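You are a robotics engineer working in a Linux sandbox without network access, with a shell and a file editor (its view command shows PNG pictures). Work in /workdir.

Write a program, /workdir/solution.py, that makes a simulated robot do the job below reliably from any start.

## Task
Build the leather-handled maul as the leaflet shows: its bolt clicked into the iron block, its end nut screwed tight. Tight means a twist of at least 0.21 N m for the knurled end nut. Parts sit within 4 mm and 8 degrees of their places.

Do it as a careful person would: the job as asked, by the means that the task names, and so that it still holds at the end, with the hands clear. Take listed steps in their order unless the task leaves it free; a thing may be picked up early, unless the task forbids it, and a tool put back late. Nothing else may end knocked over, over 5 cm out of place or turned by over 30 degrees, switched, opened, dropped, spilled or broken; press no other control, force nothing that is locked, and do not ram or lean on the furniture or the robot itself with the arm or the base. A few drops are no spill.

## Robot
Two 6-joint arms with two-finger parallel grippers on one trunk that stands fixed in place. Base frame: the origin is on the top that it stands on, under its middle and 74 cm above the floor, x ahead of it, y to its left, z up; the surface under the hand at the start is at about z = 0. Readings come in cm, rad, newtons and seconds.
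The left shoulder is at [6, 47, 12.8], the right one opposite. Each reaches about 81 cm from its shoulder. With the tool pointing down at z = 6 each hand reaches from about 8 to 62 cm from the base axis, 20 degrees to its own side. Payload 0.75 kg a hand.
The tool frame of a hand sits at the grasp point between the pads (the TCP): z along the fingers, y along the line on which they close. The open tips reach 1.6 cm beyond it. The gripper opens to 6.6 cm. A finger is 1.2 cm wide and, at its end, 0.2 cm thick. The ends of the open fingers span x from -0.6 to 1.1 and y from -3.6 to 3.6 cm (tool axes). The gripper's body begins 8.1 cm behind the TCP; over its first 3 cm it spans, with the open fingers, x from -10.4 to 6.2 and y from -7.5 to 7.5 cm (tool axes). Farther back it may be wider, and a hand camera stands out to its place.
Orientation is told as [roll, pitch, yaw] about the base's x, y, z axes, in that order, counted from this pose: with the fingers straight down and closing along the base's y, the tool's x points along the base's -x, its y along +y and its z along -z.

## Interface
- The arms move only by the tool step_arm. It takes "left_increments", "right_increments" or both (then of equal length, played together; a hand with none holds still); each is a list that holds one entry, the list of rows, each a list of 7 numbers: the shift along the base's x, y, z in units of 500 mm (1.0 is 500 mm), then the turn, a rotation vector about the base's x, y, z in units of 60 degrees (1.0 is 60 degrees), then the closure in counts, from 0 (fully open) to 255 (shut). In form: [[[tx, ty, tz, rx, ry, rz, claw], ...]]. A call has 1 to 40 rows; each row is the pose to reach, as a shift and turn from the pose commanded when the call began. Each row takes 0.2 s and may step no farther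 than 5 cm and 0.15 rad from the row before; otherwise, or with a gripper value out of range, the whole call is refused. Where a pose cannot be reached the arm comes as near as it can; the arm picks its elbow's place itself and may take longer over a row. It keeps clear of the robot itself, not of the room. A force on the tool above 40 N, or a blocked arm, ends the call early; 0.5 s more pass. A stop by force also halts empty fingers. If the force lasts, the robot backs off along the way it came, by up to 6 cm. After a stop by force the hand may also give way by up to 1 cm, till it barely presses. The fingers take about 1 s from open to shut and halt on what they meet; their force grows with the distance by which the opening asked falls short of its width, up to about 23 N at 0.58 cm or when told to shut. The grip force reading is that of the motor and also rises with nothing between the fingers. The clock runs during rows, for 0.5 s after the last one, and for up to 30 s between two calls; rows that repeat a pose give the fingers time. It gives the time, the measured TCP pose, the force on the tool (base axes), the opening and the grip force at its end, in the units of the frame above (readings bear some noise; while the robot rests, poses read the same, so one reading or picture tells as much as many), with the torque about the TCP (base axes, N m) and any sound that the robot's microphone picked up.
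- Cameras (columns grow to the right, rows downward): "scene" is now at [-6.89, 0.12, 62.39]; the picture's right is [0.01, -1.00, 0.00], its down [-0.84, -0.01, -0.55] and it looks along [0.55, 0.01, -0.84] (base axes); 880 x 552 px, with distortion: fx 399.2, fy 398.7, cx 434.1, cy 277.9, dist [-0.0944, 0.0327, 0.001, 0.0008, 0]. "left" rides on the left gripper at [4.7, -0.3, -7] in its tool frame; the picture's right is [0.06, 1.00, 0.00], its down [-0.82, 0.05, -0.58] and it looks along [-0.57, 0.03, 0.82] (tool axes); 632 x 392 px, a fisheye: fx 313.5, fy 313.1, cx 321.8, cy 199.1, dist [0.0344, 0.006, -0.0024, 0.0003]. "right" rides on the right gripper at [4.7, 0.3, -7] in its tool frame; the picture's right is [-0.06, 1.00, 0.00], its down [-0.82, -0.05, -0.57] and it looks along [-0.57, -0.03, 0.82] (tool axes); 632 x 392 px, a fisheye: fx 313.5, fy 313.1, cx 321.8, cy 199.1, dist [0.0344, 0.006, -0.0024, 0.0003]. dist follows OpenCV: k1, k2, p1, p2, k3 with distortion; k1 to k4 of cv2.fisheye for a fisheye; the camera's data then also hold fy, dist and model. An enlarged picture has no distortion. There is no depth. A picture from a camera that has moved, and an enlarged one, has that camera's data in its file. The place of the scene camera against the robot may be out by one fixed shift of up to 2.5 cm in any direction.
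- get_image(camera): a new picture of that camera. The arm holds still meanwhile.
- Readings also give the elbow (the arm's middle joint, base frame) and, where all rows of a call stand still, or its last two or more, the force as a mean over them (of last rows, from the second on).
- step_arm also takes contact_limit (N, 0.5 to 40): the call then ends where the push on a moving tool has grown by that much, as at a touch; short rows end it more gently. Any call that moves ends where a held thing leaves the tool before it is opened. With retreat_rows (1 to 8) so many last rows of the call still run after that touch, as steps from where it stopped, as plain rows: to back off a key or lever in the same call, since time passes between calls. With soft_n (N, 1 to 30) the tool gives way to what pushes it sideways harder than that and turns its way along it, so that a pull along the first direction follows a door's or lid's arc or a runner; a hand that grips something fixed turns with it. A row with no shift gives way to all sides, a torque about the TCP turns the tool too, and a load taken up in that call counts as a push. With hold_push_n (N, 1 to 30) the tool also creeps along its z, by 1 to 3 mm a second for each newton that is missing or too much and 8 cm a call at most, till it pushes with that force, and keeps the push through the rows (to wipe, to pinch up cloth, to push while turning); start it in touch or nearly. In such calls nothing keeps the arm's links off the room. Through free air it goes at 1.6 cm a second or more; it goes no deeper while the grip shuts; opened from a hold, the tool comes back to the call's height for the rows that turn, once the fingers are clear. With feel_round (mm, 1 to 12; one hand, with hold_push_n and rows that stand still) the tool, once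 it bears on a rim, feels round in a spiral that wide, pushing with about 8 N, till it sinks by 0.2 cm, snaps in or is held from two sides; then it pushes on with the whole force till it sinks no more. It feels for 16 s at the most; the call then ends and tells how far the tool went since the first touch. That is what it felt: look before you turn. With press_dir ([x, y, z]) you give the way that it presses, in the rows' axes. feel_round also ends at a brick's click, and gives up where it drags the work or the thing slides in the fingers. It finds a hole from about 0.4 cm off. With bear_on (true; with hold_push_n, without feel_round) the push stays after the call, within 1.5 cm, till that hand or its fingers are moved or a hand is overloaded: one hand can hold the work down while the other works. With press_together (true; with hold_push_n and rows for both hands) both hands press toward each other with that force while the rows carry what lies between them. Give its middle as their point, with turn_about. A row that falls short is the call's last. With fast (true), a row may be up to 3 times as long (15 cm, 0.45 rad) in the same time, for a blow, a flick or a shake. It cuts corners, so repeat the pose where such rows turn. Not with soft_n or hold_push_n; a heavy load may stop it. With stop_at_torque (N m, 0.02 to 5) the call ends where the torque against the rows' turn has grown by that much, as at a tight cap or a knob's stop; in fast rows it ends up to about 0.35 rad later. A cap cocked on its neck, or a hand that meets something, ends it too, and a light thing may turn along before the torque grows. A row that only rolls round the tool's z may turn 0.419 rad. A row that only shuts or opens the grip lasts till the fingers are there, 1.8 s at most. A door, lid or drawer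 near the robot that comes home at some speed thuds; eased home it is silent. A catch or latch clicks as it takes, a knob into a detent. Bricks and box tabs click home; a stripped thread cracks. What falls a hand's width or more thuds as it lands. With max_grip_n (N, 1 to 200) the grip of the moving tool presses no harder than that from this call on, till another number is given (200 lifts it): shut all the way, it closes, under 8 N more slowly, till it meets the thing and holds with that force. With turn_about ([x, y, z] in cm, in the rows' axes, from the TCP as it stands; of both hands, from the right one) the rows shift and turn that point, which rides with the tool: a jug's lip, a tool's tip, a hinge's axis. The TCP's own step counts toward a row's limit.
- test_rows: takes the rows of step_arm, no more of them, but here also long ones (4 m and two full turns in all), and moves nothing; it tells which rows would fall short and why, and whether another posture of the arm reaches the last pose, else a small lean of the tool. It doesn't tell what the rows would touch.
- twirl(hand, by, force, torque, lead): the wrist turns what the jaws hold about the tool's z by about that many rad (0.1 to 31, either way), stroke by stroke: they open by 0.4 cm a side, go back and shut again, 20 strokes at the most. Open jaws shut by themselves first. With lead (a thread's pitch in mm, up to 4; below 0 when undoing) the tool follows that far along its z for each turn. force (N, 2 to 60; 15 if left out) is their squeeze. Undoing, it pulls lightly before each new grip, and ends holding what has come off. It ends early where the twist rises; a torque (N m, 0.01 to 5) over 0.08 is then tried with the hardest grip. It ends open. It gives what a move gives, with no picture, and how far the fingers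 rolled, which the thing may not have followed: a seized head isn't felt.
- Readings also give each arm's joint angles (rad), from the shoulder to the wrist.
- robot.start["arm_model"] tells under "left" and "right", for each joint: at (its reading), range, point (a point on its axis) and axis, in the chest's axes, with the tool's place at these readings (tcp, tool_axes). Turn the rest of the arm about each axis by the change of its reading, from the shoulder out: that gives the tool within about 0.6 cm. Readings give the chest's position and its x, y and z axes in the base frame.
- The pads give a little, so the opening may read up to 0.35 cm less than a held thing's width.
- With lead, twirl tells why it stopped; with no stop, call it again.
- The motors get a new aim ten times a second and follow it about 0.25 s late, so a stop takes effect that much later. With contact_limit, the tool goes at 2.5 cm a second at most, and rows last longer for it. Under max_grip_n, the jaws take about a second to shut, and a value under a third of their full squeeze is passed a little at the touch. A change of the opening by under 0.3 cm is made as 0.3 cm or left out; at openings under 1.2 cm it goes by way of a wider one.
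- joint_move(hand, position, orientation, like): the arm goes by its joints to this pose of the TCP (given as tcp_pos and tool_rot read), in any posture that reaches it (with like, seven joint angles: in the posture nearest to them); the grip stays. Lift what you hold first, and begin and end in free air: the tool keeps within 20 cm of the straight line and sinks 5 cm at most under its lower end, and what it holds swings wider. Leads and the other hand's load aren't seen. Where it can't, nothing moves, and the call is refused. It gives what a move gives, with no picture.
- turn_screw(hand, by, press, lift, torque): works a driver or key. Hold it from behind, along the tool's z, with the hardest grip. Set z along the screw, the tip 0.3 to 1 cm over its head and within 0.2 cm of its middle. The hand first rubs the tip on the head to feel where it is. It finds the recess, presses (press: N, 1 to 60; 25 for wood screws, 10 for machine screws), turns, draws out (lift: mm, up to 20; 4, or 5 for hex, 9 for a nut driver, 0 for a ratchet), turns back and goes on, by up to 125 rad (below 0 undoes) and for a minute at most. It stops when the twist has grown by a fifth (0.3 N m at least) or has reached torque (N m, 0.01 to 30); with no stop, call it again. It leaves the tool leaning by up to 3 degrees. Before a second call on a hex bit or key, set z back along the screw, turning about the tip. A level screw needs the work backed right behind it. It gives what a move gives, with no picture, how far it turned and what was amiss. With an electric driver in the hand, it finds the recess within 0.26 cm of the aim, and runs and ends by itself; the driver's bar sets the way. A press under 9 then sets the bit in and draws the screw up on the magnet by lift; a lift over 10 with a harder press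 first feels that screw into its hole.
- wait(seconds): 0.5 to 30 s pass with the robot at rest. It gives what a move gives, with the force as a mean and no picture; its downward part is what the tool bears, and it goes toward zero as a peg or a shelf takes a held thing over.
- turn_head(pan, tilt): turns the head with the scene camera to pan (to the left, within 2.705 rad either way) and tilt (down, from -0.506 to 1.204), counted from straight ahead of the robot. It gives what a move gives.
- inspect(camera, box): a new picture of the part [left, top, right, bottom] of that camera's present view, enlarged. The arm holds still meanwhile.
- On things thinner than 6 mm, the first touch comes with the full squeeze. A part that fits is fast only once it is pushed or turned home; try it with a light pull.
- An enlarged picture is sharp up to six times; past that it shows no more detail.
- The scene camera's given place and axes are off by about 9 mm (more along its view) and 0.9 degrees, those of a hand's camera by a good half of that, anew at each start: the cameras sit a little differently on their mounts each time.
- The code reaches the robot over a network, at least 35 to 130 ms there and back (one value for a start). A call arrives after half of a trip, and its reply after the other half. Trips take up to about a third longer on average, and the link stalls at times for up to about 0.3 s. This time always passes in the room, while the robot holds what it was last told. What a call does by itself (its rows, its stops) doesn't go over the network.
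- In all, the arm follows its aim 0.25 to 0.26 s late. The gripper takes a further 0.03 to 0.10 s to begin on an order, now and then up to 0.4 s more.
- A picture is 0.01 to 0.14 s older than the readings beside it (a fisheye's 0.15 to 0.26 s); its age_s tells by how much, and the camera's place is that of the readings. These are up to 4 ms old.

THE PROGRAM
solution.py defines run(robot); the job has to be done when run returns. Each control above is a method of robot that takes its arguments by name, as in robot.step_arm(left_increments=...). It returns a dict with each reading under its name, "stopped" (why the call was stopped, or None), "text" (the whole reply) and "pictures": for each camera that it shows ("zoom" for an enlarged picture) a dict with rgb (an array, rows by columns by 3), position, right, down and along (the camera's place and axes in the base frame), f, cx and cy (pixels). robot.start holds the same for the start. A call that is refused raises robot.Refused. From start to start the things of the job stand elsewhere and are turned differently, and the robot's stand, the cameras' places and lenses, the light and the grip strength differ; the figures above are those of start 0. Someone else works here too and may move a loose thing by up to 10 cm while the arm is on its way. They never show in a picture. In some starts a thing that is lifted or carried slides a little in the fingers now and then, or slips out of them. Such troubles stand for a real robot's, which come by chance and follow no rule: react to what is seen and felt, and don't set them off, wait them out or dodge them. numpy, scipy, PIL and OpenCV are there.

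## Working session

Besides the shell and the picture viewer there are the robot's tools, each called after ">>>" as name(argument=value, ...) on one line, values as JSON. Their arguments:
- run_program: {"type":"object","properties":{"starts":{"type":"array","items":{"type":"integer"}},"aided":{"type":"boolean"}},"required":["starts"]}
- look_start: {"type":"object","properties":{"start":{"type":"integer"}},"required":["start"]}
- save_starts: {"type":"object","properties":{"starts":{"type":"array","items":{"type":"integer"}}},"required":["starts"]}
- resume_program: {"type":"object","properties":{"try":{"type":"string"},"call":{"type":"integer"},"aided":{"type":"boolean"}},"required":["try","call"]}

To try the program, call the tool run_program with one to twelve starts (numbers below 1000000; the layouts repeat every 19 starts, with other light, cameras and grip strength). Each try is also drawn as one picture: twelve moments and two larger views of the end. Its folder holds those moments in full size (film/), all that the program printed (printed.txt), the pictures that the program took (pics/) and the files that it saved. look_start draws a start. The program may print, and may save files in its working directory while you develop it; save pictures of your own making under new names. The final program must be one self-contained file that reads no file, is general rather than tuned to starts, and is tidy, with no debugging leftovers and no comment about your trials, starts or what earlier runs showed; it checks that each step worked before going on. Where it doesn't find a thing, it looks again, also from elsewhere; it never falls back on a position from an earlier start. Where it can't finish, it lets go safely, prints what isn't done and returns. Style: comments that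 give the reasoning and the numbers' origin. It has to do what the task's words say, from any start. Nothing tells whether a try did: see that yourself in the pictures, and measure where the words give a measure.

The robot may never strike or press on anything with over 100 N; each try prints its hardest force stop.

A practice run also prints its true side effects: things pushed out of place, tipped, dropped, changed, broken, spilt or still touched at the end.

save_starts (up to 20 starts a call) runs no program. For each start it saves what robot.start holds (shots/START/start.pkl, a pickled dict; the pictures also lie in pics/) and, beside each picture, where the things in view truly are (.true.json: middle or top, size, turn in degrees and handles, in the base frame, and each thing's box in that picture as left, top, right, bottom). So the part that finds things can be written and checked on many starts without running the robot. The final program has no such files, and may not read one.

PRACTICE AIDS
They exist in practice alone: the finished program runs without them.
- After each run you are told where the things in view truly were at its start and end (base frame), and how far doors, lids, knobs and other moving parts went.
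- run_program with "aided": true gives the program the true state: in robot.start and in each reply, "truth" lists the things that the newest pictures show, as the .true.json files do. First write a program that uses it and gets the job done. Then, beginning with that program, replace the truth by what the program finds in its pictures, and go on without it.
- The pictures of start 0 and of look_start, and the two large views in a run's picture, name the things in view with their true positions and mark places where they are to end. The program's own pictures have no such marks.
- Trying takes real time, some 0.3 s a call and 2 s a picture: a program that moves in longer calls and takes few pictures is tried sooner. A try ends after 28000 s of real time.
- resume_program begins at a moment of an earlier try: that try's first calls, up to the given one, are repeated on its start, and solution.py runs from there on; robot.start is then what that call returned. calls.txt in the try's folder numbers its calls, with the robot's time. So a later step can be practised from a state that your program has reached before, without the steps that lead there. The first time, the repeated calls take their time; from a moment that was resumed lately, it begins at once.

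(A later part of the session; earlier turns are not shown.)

View /workdir/tmp/all0.png

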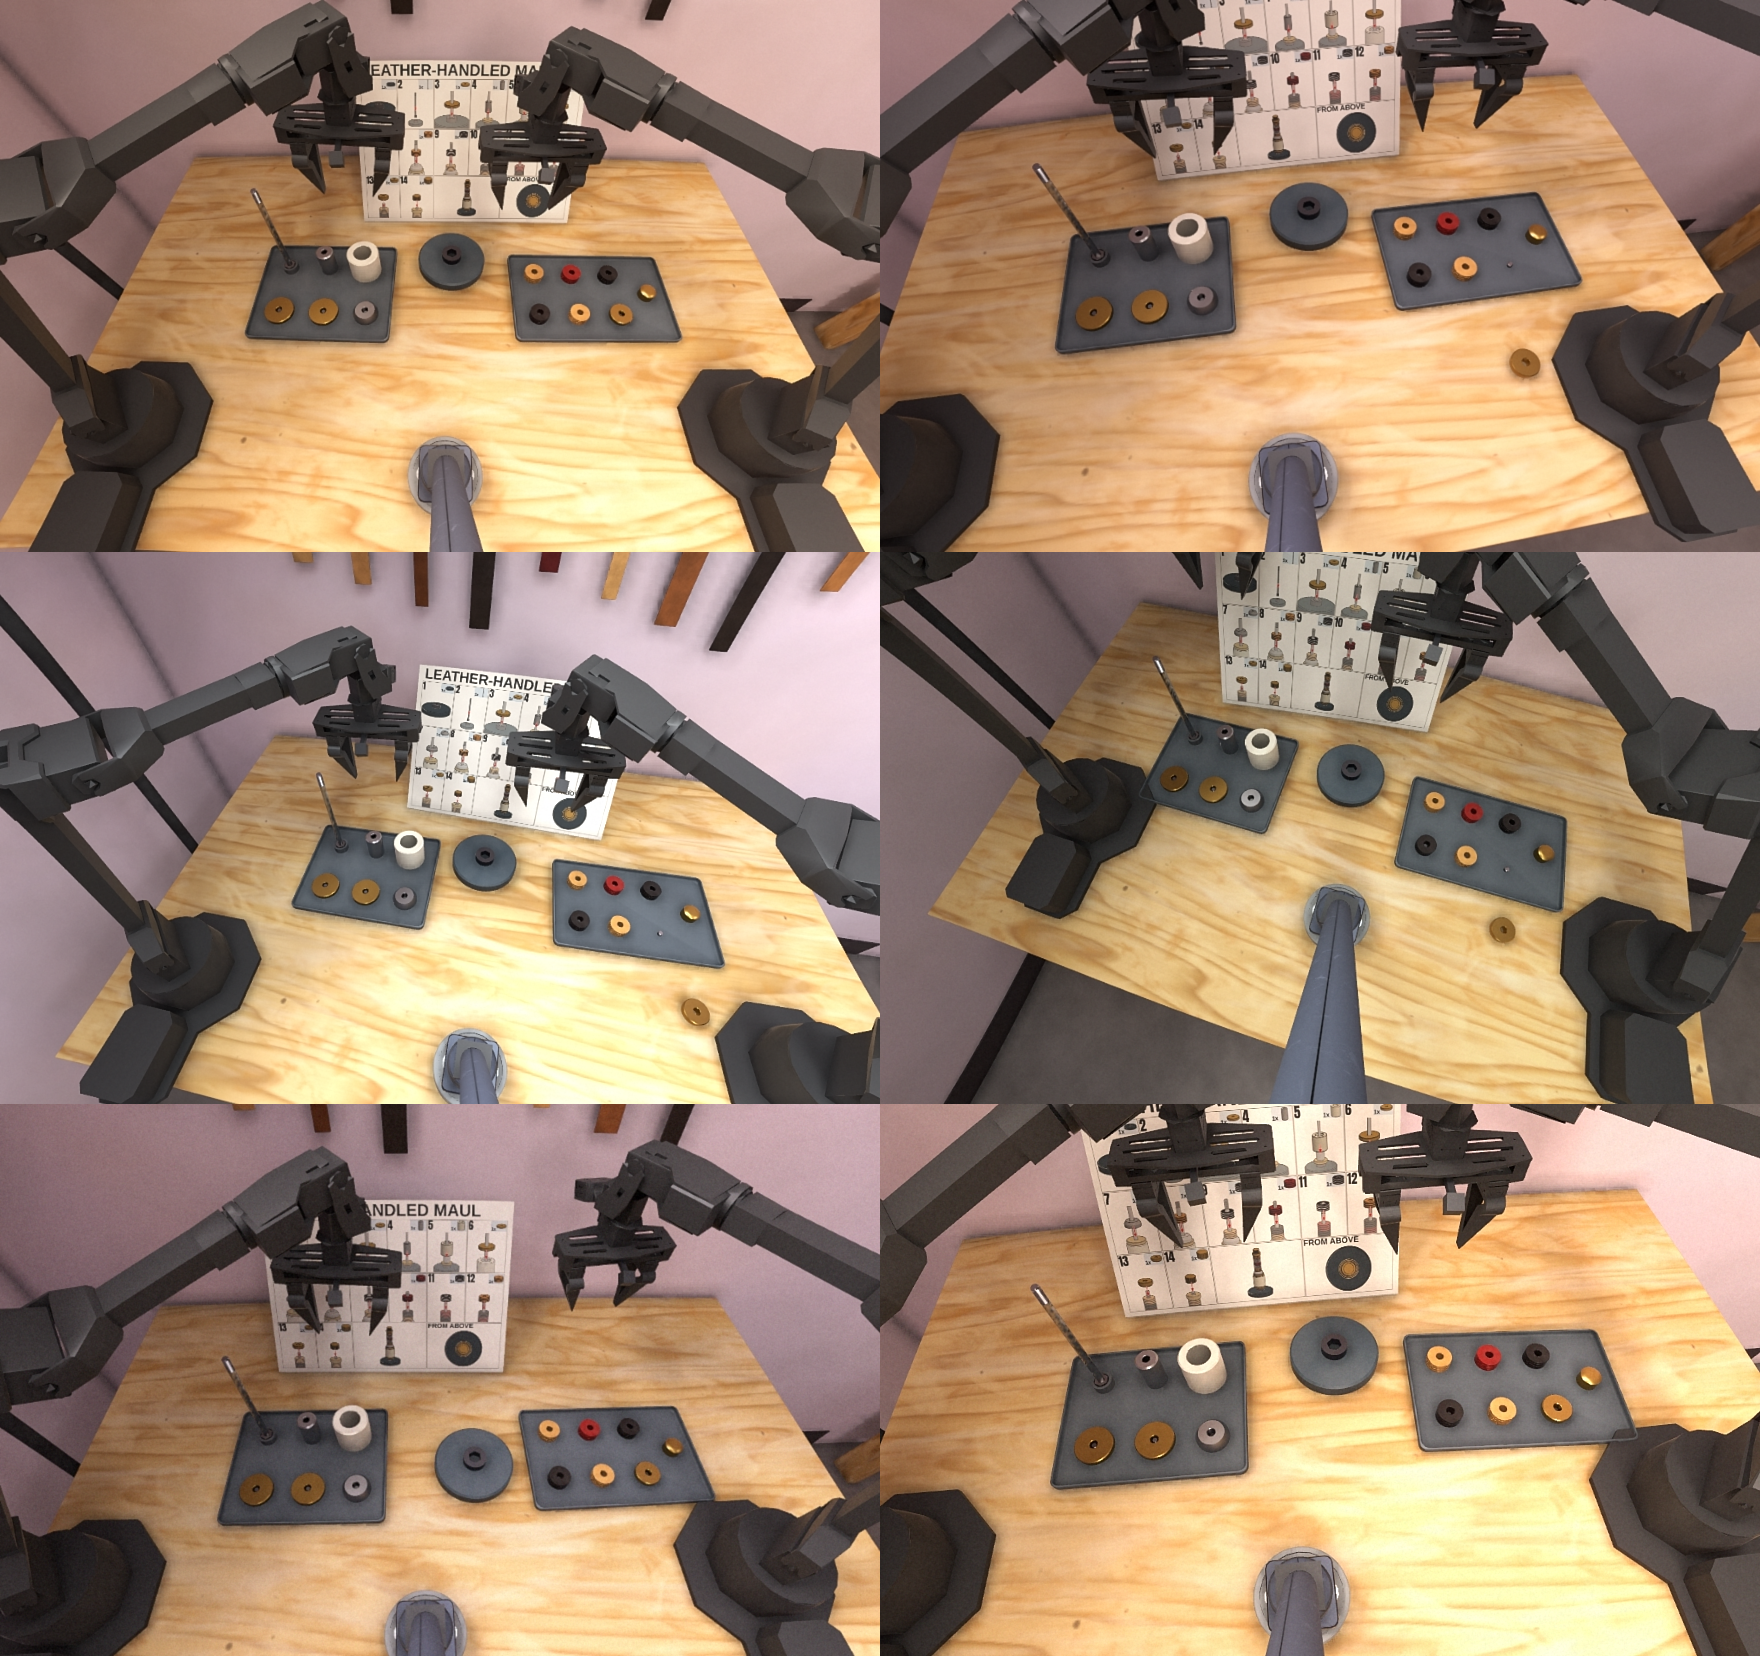

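```bash
cd /workdir; cat > solution.py <<'EOF'
import numpy as np, pickle
from PIL import Image
def run(robot):
    s=robot.start
    print([k for k in s], dir(robot))
    n=8
    L=[[-0.05*0.0*i/n,0.40*i/n,0.2*i/n,0,0,0,0] for i in range(1,n+1)]
    R=[[0,-0.40*i/n,0.2*i/n,0,0,0,0] for i in range(1,n+1)]
    r=robot.step_arm(left_increments=[L],right_increments=[R])
    print(r['text']); print(list(r['pictures']))
    r=robot.turn_head(pan=0.0,tilt=0.8)
    print(r['text']); print(list(r['pictures']))
    r=robot.get_image(camera='scene')
    print(r['text']); print(list(r['pictures']))
    def z(box):
        r=robot.inspect(camera='scene',box=box)
        p=r['pictures']['zoom']
        print(r['text'],{k:(v if k!='rgb' else v.shape) for k,v in p.items()})
    z([340,130,590,310])
    z([350,140,470,220])
    z([460,140,580,220])
    z([350,190,470,270])
    z([460,190,580,270])
    z([350,230,470,310])
    z([460,230,580,310])
    z([400,300,500,380])
    z([230,260,330,380])
    z([300,310,410,390])
    z([240,360,400,440])
    z([500,320,700,440])
EOF
```

```text
(no output)
```

>>> run_program(starts=[0], aided=true)

```text
start 0: the program ran to its end; ended at 5 s after 15 calls; force stops 0; side effects: none; picture: runs/003_start0/film.png
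truly, at the start (base frame, cm): iron block middle [37.7, -1.3, 1.8], turned 153.0 degrees; nylon maul head middle [35.6, 14.7, 3.2], turned -91.0 degrees; brass end plate middle [26.5, 29.3, 0.9], turned -91.0 degrees; brass end plate middle [26.4, 21.3, 0.9], turned -91.0 degrees; silver ferrule middle [26.3, 13.8, 1.2], turned -91.0 degrees; steel core weight middle [35.9, 21.7, 3.1], turned -91.0 degrees; tan leather grip ring middle [34.8, -16.5, 1.2], turned -90.0 degrees; black leather grip ring middle [26.3, -16.5, 1.2], turned -90.0 degrees; black leather grip ring middle [34.8, -30.5, 1.2], turned -90.0 degrees; red leather grip ring middle [34.8, -23.5, 1.2], turned -90.0 degrees; tan leather grip ring middle [26.3, -23.5, 1.2], turned -90.0 degrees; brass pommel middle [26.3, -31.0, 1.1], turned -90.0 degrees; long hex bolt middle [36.0, 29.2, 10.6], turned -91.0 degrees; knurled end nut middle [30.8, -37.0, 1.4], turned -90.0 degrees; head parts tray middle [30.9, 21.8, 0.9], turned -91.0 degrees; grip parts tray middle [30.3, -26.5, 0.7], turned -90.0 degrees
truly, at the end (base frame, cm): iron block middle [37.7, -1.3, 1.8], turned 153.0 degrees; nylon maul head middle [35.6, 14.7, 3.2], turned -91.0 degrees; brass end plate middle [26.5, 29.3, 0.9], turned -91.0 degrees; brass end plate middle [26.4, 21.3, 0.9], turned -91.0 degrees; silver ferrule middle [26.3, 13.8, 1.2], turned -91.0 degrees; steel core weight middle [35.9, 21.7, 3.1], turned -91.0 degrees; tan leather grip ring middle [34.8, -16.5, 1.2], turned -90.0 degrees; black leather grip ring middle [26.3, -16.5, 1.2], turned -90.0 degrees; black leather grip ring middle [34.8, -30.5, 1.2], turned -90.0 degrees; red leather grip ring middle [34.8, -23.5, 1.2], turned -90.0 degrees; tan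 leather grip ring middle [26.3, -23.5, 1.2], turned -90.0 degrees; brass pommel middle [26.3, -31.0, 1.1], turned -90.0 degrees; long hex bolt middle [36.0, 29.2, 10.6], turned -91.0 degrees; knurled end nut middle [30.8, -37.0, 1.4], turned -90.0 degrees; grip parts tray middle [30.3, -26.5, 0.7], turned -90.0 degrees; head parts tray middle [30.9, 21.8, 0.9], turned -91.0 degrees
 and cy of its own {'position': array([-5.290e+00, -2.000e-02,  6.429e+01]), 'right': array([-0.0014, -1.    ,  0.    ]), 'down': array([-0.7164,  0.001 , -0.6977]), 'along': array([ 0.6977, -0.001 , -0.7164]), 'f': 2681.4, 'cx': -145.2, 'cy': 601.7, 'age_s': 0.022, 'rgb': (548, 880, 3)}
6.80 times; it has an f, cx and cy of its own {'position': array([-5.290e+00, -2.000e-02,  6.429e+01]), 'right': array([-0.0014, -1.    ,  0.    ]), 'down': array([-0.7164,  0.001 , -0.6977]), 'along': array([ 0.6977, -0.001 , -0.7164]), 'f': 2716.2, 'cx': 605.4, 'cy': 328.5, 'age_s': 0.048, 'rgb': (548, 880, 3)}
6.76 times; it has an f, cx and cy of its own {'position': array([-5.290e+00, -2.000e-02,  6.429e+01]), 'right': array([-0.0014, -1.    ,  0.    ]), 'down': array([-0.7164,  0.001 , -0.6977]), 'along': array([ 0.6977, -0.001 , -0.7164]), 'f': 2698.7, 'cx': -147.5, 'cy': 328.7, 'age_s': 0.021, 'rgb': (548, 880, 3)}
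6.77 times; it has an f, cx and cy of its own {'position': array([-5.290e+00, -2.000e-02,  6.429e+01]), 'right': array([-0.0014, -1.    ,  0.    ]), 'down': array([-0.7164,  0.001 , -0.6977]), 'along': array([ 0.6977, -0.001 , -0.7164]), 'f': 2704.5, 'cx': 331.3, 'cy': -149.8, 'age_s': 0.037, 'rgb': (548, 880, 3)}
4.44 times; it has an f, cx and cy of its own {'position': array([-5.290e+00, -2.000e-02,  6.429e+01]), 'right': array([-0.0014, -1.    ,  0.    ]), 'down': array([-0.7164,  0.001 , -0.6977]), 'along': array([ 0.6977, -0.001 , -0.7164]), 'f': 1770.5, 'cx': 1139.0, 'cy': 82.0, 'age_s': 0.02, 'rgb': (548, 880, 3)}
6.69 times; it has an f, cx and cy of its own {'position': array([-5.290e+00, -2.000e-02,  6.429e+01]), 'right': array([-0.0014, -1.    ,  0.    ]), 'down': array([-0.7164,  0.001 , -0.6977]), 'along': array([ 0.6977, -0.001 , -0.7164]), 'f': 2669.9, 'cx': 977.2, 'cy': -215.0, 'age_s': 0.049, 'rgb': (548, 880, 3)}
5.27 times; it has an f, cx and cy of its own {'position': array([-5.290e+00, -2.000e-02,  6.429e+01]), 'right': array([-0.0014, -1.    ,  0.    ]), 'down': array([-0.7164,  0.001 , -0.6977]), 'along': array([ 0.6977, -0.001 , -0.7164]), 'f': 2104.0, 'cx': 1060.3, 'cy': -385.9, 'age_s': 0.022, 'rgb': (548, 880, 3)}
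4.14 times; it has an f, cx and cy of its own {'position': array([-5.290e+00, -2.000e-02,  6.429e+01]), 'right': array([-0.0014, -1.    ,  0.    ]), 'down': array([-0.7164,  0.001 , -0.6977]), 'along': array([ 0.6977, -0.001 , -0.7164]), 'f': 1652.8, 'cx': -273.8, 'cy': -165.2, 'age_s': 0.048, 'rgb': (548, 880, 3)}
```

```bash
cd /workdir; ls -R runs/003_start0; cat runs/003_start0/calls.txt | cut -c1-300; head -c 3000 runs/003_start0/printed.txt
```

```text
runs/003_start0:
calls.txt
film
film.png
pics
printed.txt
solution.py

runs/003_start0/film:
00_0s.png
01_0s.png
02_0s.png
03_4s.png
04_4s.png
05_4s.png
06_4s.png
07_4s.png
08_4s.png
09_5s.png
10_5s.png
11_5s.png

runs/003_start0/pics:
000_left.json
000_left.png
000_right.json
000_right.png
000_scene.json
000_scene.png
003_scene.json
003_scene.png
004_zoom.json
004_zoom.png
005_zoom.json
005_zoom.png
006_zoom.json
006_zoom.png
007_zoom.json
007_zoom.png
008_zoom.json
008_zoom.png
009_zoom.json
009_zoom.png
010_zoom.json
010_zoom.png
011_zoom.json
011_zoom.png
012_zoom.json
012_zoom.png
013_zoom.json
013_zoom.png
014_zoom.json
014_zoom.png
015_zoom.json
015_zoom.png
1 2.2 s step_arm
2 3.5 s turn_head
3 3.6 s get_image
4 3.7 s inspect
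5 3.9 s inspect
6 4.1 s inspect
7 4.2 s inspect
8 4.3 s inspect
9 4.5 s inspect
10 4.7 s inspect
11 4.8 s inspect
12 5.0 s inspect
13 5.1 s inspect
14 5.2 s inspect
15 5.4 s inspect
['stopped', 'text', 'time', 'left_tcp_pos', 'left_tool_rot', 'left_wrist_force', 'left_ft_torque', 'left_finger_gap', 'left_finger_force', 'left_joint angles', 'left_elbow', 'right_tcp_pos', 'right_tool_rot', 'right_wrist_force', 'right_ft_torque', 'right_finger_gap', 'right_finger_force', 'right_joint angles', 'right_elbow', 'chest position', 'chest axes', 'head pan, tilt', 'truth', 'pictures', 'arm_model'] ['Refused', '__class__', '__delattr__', '__dict__', '__dir__', '__doc__', '__eq__', '__firstlineno__', '__format__', '__ge__', '__getattr__', '__getattribute__', '__getstate__', '__gt__', '__hash__', '__init__', '__init_subclass__', '__le__', '__lt__', '__module__', '__ne__', '__new__', '__reduce__', '__reduce_ex__', '__repr__', '__setattr__', '__sizeof__', '__static_attributes__', '__str__', '__subclasshook__', '__weakref__', '_answer', '_n', 'start']
time: 2.2
left_tcp_pos: [33.06, 32.92, 34.54]
left_tool_rot: [0.013, 0.028, -0.002]
left_wrist_force: [-0.6, 0.0, -3.2]
left_ft_torque: [0.0, -0.13, 0.03]
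left_finger_gap: 6.6
left_finger_force: 0.1
left_joint angles: [0.478, -0.087, 0.0, 1.272, 0.003, 1.988, 0.476]
left_elbow: [8.91, 45.51, 43.19]
right_tcp_pos: [33.59, -31.2, 32.5]
right_tool_rot: [-0.009, 0.021, 0.002]
right_wrist_force: [2.9, 2.0, 0.8]
right_ft_torque: [0.06, -0.15, -0.03]
right_finger_gap: 6.6
right_finger_force: 0.0
right_joint angles: [0.518, -0.073, 0.0, 1.328, 0.003, 1.909, 0.517]
right_elbow: [9.19, -45.21, 43.19]
left joints allow a turn about the tool's z of: [3.491, -2.443]
right joints allow a turn about the tool's z of: [2.443, -3.491]
chest position: [-0.0, -0.0, 12.8]
chest axes: [[1.0, 0.0, 0.0], [0.0, 1.0, 0.0], [0.0, 0.0, 1.0]]
head pan, tilt: [0.014, 0.99]
[]
time: 3.5
left_tcp_pos: [33.04, 32.93, 34.59]
left_tool_rot: [0.013, 0.028, -0.002]
left_wrist_force: [0.6, -0.6, -2.9]
left_ft_torque: [0.0, -0.14, 0.02]
left_finger_gap: 6.6
left_finger_force: 0.1
left_joint angles: [0.478, -0.087, 0.0, 1.271, 0.003, 1.99, 0.476]
left_elbow: [8.91, 45.51, 43.19]
right_tcp_pos: [33.53, -31.26, 32.57]
right_tool_rot: [-0.007, 0.021, 0.004]
right_wrist_force: [3.1, 3.3, 1.0]
right_ft_torque: [0.07, -0.16, -0.02]
right_finger_gap: 6.6
right_finger_force: 0.1
right_joint angles: [0.518, -0.075, 0.0, 1.328, 0.003, 1.911, 0.515]
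right_elbow: [9.19, -45.21, 43.19]
chest position: [-0.0, -0.0, 12.8]
chest axes: [[1.0, 0.0, 0.0], [0.0, 1.0, 0.0], [0.0, 0.0, 1.0]]
head pan, tilt: [-0.002, 0.799]
[]
taken
['scene']
2.97 times; it has an f, cx and cy of its own {'position': array([-5.290e+00, -2.000e-02,  6.429e+01]), 'right': array([-0.0014, -1.    ,  0.    ]), 'down': array([-0.7164,  0.001 , -0.6977]), 'along': array([ 0.6977, -0.001 , -0.7164]), 'f': 1185.4, 'cx': 344.9, 'cy': 451.9, 'age_s': 0.038, 'rgb': (548, 880, 3)}
6.67 times; it has an f, cx and cy of its own {'position': array([-5.290e+00, -2.000e-02,  6.429e+01]), 'right': array([-0.0014, -1.    ,  0.    ]), 'down': array([-0.7164,  0.001 , -0.6977]), 'along': array(
```

View /workdir/runs/003_start0/pics/004_zoom.png

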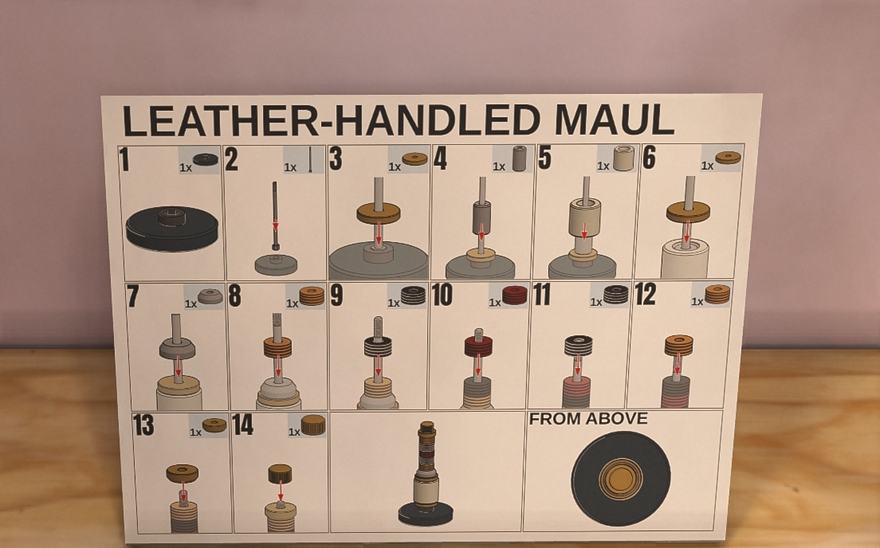

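```bash
cd /workdir; cat > tools.py <<'EOF'
from PIL import Image
import sys
def montage(files,out,cols=2,scale=1.0):
    ims=[Image.open(f).convert('RGB') if isinstance(f,str) else f for f in files]
    ims=[im.resize((int(im.width*scale),int(im.height*scale)),Image.LANCZOS) for im in ims]
    w=max(i.width for i in ims);h=max(i.height for i in ims)
    rows=(len(ims)+cols-1)//cols
    W=Image.new('RGB',(w*cols,h*rows))
    for i,im in enumerate(ims): W.paste(im,((i%cols)*w,(i//cols)*h))
    W.save(out)
if __name__=='__main__':
    montage(sys.argv[4:],sys.argv[1],int(sys.argv[2]),float(sys.argv[3]))
EOF
P=runs/003_start0/pics; python3 tools.py tmp/a.png 2 1 $P/00[5-9]_zoom.png $P/010_zoom.png; python3 tools.py tmp/b.png 2 1 $P/01[1-5]_zoom.png $P/003_scene.png
```

```text
(no output)
```

View /workdir/tmp/a.png

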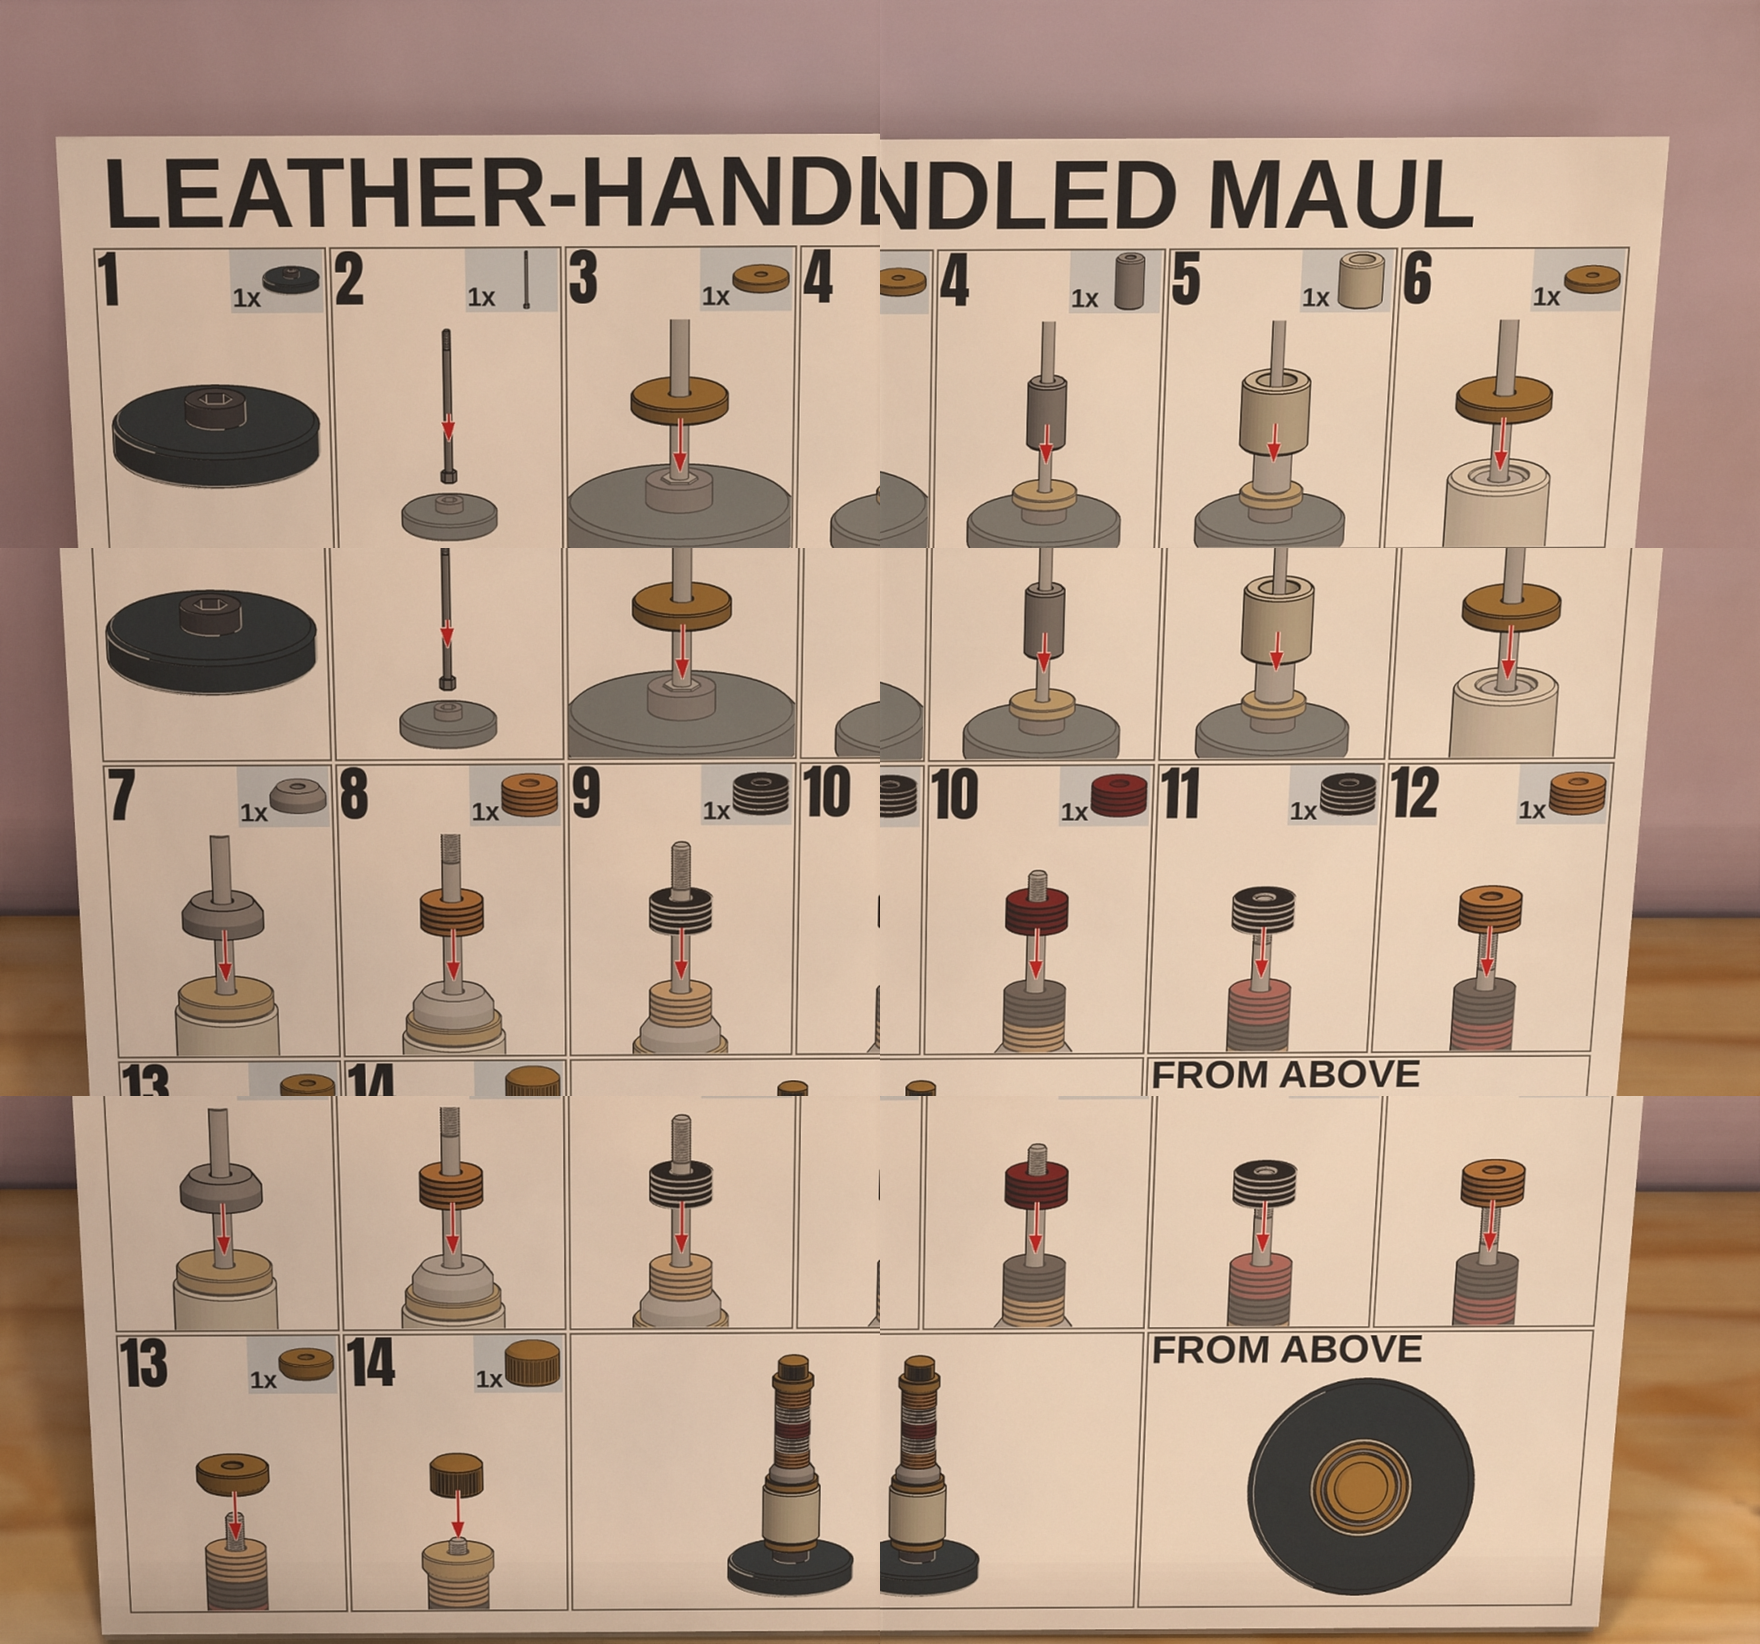

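View /workdir/tmp/b.png

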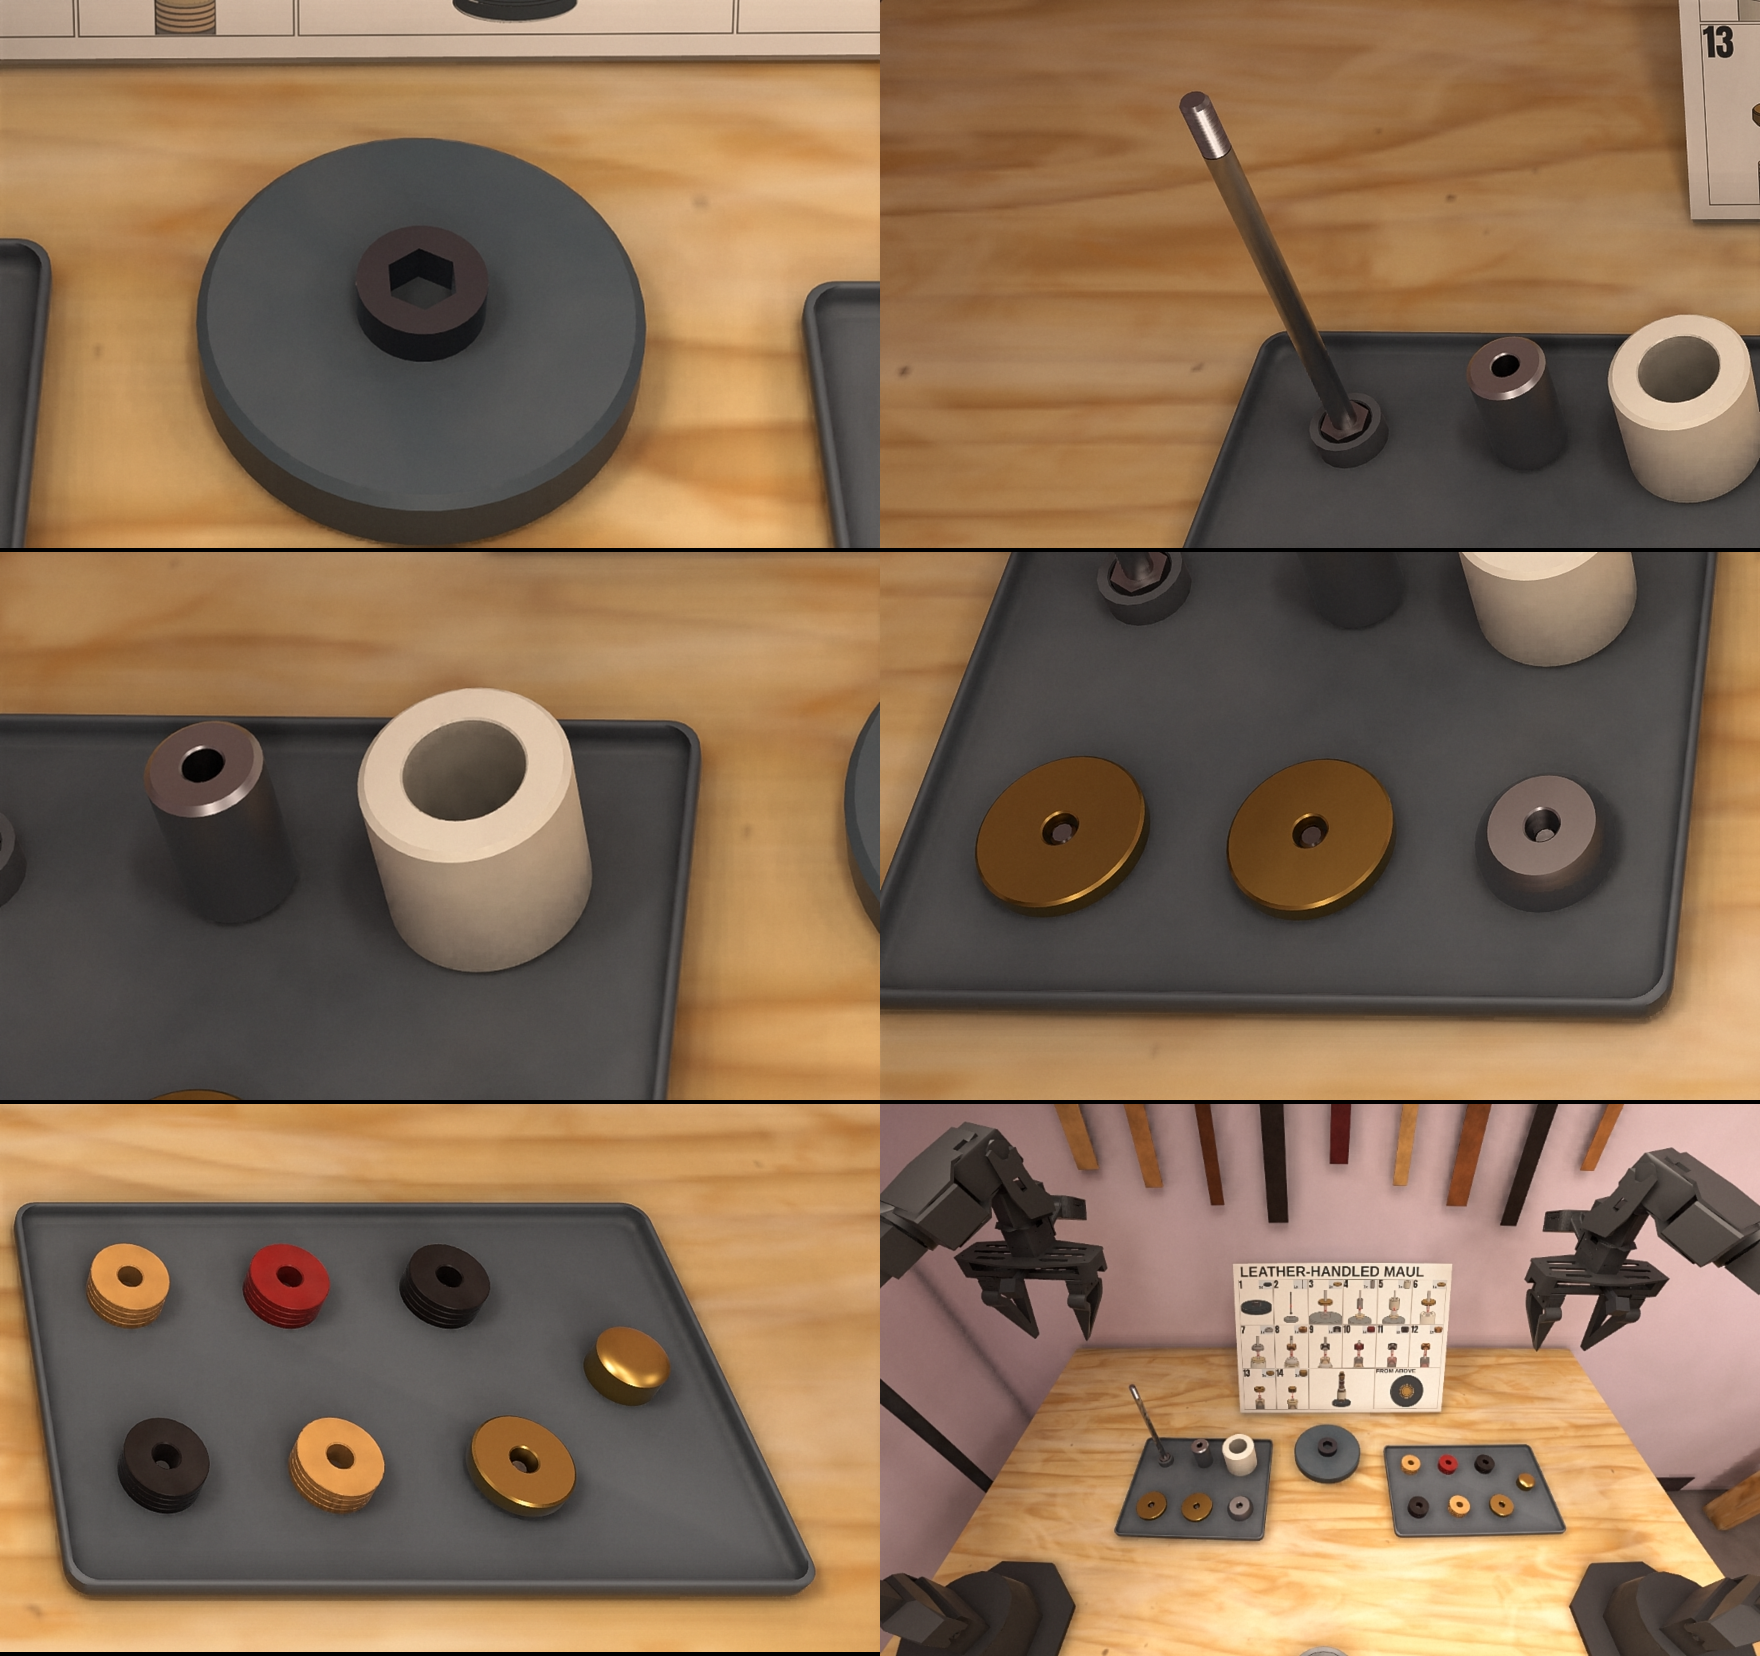

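```bash
cd /workdir
cat > dev.py <<'EOF'
import numpy as np, pickle
from scipy.spatial.transform import Rotation as Rot
R0=np.diag([-1.,1,-1])
def rpy2R(r): return Rot.from_euler('xyz',r).as_matrix()@R0
def R2rpy(R): return Rot.from_matrix(R@R0).as_euler('xyz')
def rv(v): return Rot.from_rotvec(v).as_matrix()
def logR(R): return Rot.from_matrix(R).as_rotvec()
class Dev:
    def __init__(s,robot):
        s.r=robot; s.last=robot.start; s.log=[]
        s.cmd={h:[np.array(s.last[h+'_tcp_pos']),rpy2R(s.last[h+'_tool_rot'])] for h in('left','right')}
        s.grip={'left':0,'right':0}
    def rec(s,kind,r,**kw):
        if 'left_tcp_pos' in r: s.last=r
        s.log.append(dict(kind=kind,r={k:v for k,v in r.items()},cmd={h:[c[0].copy(),c[1].copy()] for h,c in s.cmd.items()},**kw))
        return r
    def pos(s,h): return np.array(s.last[h+'_tcp_pos'])
    def R(s,h): return rpy2R(s.last[h+'_tool_rot'])
    def go(s,h,p=None,R=None,grip=None,step=3.0,hold=0,**kw):
        p0,Rc=s.cmd[h]
        p=p0 if p is None else np.array(p,float); R=Rc if R is None else R
        if grip is not None: s.grip[h]=grip
        d=p-p0; w=logR(R@Rc.T)
        n=max(1,int(np.ceil(max(np.linalg.norm(d)/step,np.linalg.norm(w)/0.12))))
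        rows=[[*(d*min(i,n)/n/50),*(w*min(i,n)/n/np.radians(60)),s.grip[h]] for i in range(1,n+1+hold)]
        rows=[[float(x) for x in r] for r in rows]
        r=s.r.step_arm(**{h+'_increments':[rows]},**kw)
        s.cmd[h]=[p,R]
        if r['stopped']: print('STOP',r['stopped'])
        return s.rec('go',r,hand=h)
    def show(s,h,tag=''):
        r=s.last
        print(tag,h,'t',r['time'],'cmd',np.round(s.cmd[h][0],2),'err',np.round(s.pos(h)-s.cmd[h][0],2),'rerr',np.round(np.degrees(logR(s.R(h)@s.cmd[h][1].T)),2),'q',r[h+'_joint angles'],'F',r[h+'_wrist_force'],'gap',r[h+'_finger_gap'])
    def img(s,c,**kw): return s.rec('img',s.r.get_image(camera=c),cam=c,state={k:v for k,v in s.last.items() if k!='pictures'},**kw)['pictures'][c]
    def zoom(s,c,box,**kw): return s.rec('zoom',s.r.inspect(camera=c,box=[int(b) for b in box]),cam=c,state={k:v for k,v in s.last.items() if k!='pictures'},**kw)['pictures']['zoom']
    def save(s): pickle.dump(dict(start=s.r.start,log=s.log),open('log.pkl','wb'))
EOF
cat > exp.py <<'EOF'
def run(robot):
    d=Dev(robot)
    d.go('right',[30,-30,30],R0)
    h='left'
    Y=rv([0,0,-0.9])@R0
    d.go(h,[32,-2,28],Y); d.show(h,'at')
    for i in range(3):
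        d.rec('wait',robot.wait(seconds=1)); d.show(h,'wait')
    for ax in range(3):
        for sg in (1,-1):
            for i in range(8):
                e=np.zeros(3); e[ax]=0.1*sg
                d.go(h,d.cmd[h][0]+e); d.show(h,f'ax{ax}{sg:+d}')
    for i in range(8):
        d.go(h,d.cmd[h][0]+[0,0,-1.0]); d.show(h,'down')
    print(d.last['text'])
    d.save()
EOF
cat dev.py exp.py > solution.py
```

```text
(no output)
```

>>> run_program(starts=[0])

```text
start 0: the program ran to its end; ended at 56 s after 61 calls; force stops 0; side effects: none; picture: runs/004_start0/film.png
truly, at the start (base frame, cm): iron block middle [37.7, -1.3, 1.8], turned 153.0 degrees; nylon maul head middle [35.6, 14.7, 3.2], turned -91.0 degrees; brass end plate middle [26.5, 29.3, 0.9], turned -91.0 degrees; brass end plate middle [26.4, 21.3, 0.9], turned -91.0 degrees; silver ferrule middle [26.3, 13.8, 1.2], turned -91.0 degrees; steel core weight middle [35.9, 21.7, 3.1], turned -91.0 degrees; tan leather grip ring middle [34.8, -16.5, 1.2], turned -90.0 degrees; black leather grip ring middle [26.3, -16.5, 1.2], turned -90.0 degrees; black leather grip ring middle [34.8, -30.5, 1.2], turned -90.0 degrees; red leather grip ring middle [34.8, -23.5, 1.2], turned -90.0 degrees; tan leather grip ring middle [26.3, -23.5, 1.2], turned -90.0 degrees; brass pommel middle [26.3, -31.0, 1.1], turned -90.0 degrees; long hex bolt middle [36.0, 29.2, 10.6], turned -91.0 degrees; knurled end nut middle [30.8, -37.0, 1.4], turned -90.0 degrees; head parts tray middle [30.9, 21.8, 0.9], turned -91.0 degrees; grip parts tray middle [30.3, -26.5, 0.7], turned -90.0 degrees
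truly, at the end (base frame, cm): iron block middle [37.7, -1.3, 1.8], turned 153.0 degrees; nylon maul head middle [35.6, 14.7, 3.2], turned -91.0 degrees; brass end plate middle [26.5, 29.3, 0.9], turned -91.0 degrees; brass end plate middle [26.4, 21.3, 0.9], turned -91.0 degrees; silver ferrule middle [26.3, 13.8, 1.2], turned -91.0 degrees; steel core weight middle [35.9, 21.7, 3.1], turned -91.0 degrees; tan leather grip ring middle [34.8, -16.5, 1.2], turned -90.0 degrees; black leather grip ring middle [26.3, -16.5, 1.2], turned -90.0 degrees; black leather grip ring middle [34.8, -30.5, 1.2], turned -90.0 degrees; red leather grip ring middle [34.8, -23.5, 1.2], turned -90.0 degrees; tan leather grip ring middle [26.3, -23.5, 1.2], turned -90.0 degrees; brass pommel middle [26.3, -31.0, 1.1], turned -90.0 degrees; long hex bolt middle [36.0, 29.2, 10.6], turned -91.0 degrees; knurled end nut middle [30.8, -37.0, 1.4], turned -90.0 degrees; head parts tray middle [30.9, 21.8, 0.9], turned -91.0 degrees; leaflet middle [57.8, -4.4, 13.3], turned -90.0 degrees
[ 1.36  0.96 21.48] q [1.016, 0.703, 0.0, 0.396, 0.009, 2.07, 0.494] F [1.3, -1.8, -0.9] gap 6.6
ax2-1 left t 48.5 cmd [32.  -2.  28.1] err [ 0.23  6.31 -2.81] rerr [ 1.36  0.96 21.48] q [1.016, 0.686, 0.0, 0.436, 0.009, 2.047, 0.494] F [7.4, -11.5, 4.9] gap 6.6
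ax2-1 left t 49.3 cmd [32. -2. 28.] err [ 0.22  6.32 -2.71] rerr [ 1.36  0.96 21.48] q [1.016, 0.684, 0.0, 0.438, 0.009, 2.046, 0.494] F [2.9, -3.5, 0.4] gap 6.6
down left t 50.1 cmd [32. -2. 27.] err [ 0.24  6.29 -2.77] rerr [ 1.36  0.96 21.48] q [1.018, 0.642, 0.0, 0.557, 0.009, 1.97, 0.494] F [7.4, -11.3, 5.1] gap 6.6
down left t 51.0 cmd [32. -2. 26.] err [ 0.25  6.32 -2.83] rerr [ 1.36  0.96 21.54] q [1.018, 0.611, 0.0, 0.648, 0.009, 1.911, 0.494] F [6.9, -11.4, 5.0] gap 6.6
down left t 51.8 cmd [32. -2. 25.] err [ 0.16  6.34 -2.72] rerr [ 1.36  0.96 21.48] q [1.018, 0.59, 0.0, 0.716, 0.009, 1.862, 0.494] F [7.2, -11.2, 4.8] gap 6.6
down left t 52.6 cmd [32. -2. 24.] err [ 0.15  6.3  -2.79] rerr [ 1.36  0.96 21.48] q [1.018, 0.576, 0.0, 0.778, 0.009, 1.817, 0.494] F [7.5, -10.3, 4.0] gap 6.6
down left t 53.5 cmd [32. -2. 23.] err [ 0.11  6.36 -2.78] rerr [ 1.36  0.96 21.48] q [1.018, 0.56, 0.0, 0.838, 0.009, 1.772, 0.494] F [6.8, -10.9, 4.0] gap 6.6
down left t 54.3 cmd [32. -2. 22.] err [ 0.05  6.43 -2.75] rerr [ 1.36  0.96 21.48] q [1.018, 0.548, 0.0, 0.89, 0.009, 1.73, 0.494] F [6.6, -10.9, 2.7] gap 6.6
down left t 55.1 cmd [32. -2. 21.] err [ 0.04  6.45 -2.78] rerr [ 1.36  0.96 21.54] q [1.018, 0.541, 0.0, 0.937, 0.009, 1.691, 0.494] F [5.6, -9.9, 1.9] gap 6.6
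down left t 56.0 cmd [32. -2. 20.] err [ 0.01  6.52 -2.73] rerr [ 1.36  0.96 21.54] q [1.018, 0.536, 0.0, 0.981, 0.009, 1.655, 0.494] F [5.4, -9.3, 2.5] gap 6.6
time: 56.0
left_tcp_pos: [32.01, 4.52, 17.27]
left_tool_rot: [0.007, 0.028, -0.524]
left_wrist_force: [5.4, -9.3, 2.5]
left_ft_torque: [0.1, 0.1, 0.01]
left_finger_gap: 6.6
left_finger_force: 0.0
left_joint angles: [1.018, 0.536, 0.0, 0.981, 0.009, 1.655, 0.494]
left_elbow: [16.71, 29.6, 35.59]
right_tcp_pos: [30.13, -30.07, 30.23]
right_tool_rot: [0.009, 0.0, -0.002]
right_wrist_force: [0.3, -0.8, -0.3]
right_ft_torque: [0.0, 0.02, -0.02]
right_finger_gap: 6.6
right_finger_force: 0.0
right_joint angles: [0.607, -0.19, 0.0, 1.531, 0.007, 1.796, 0.609]
right_elbow: [6.11, -46.89, 43.38]
left joints allow a turn about the tool's z of: [3.491, -2.443]
chest position: [-0.0, -0.0, 12.8]
chest axes: [[1.0, 0.0, 0.0], [0.0, 1.0, 0.0], [0.0, 0.0, 1.0]]
head pan, tilt: [0.014, 0.99]
```

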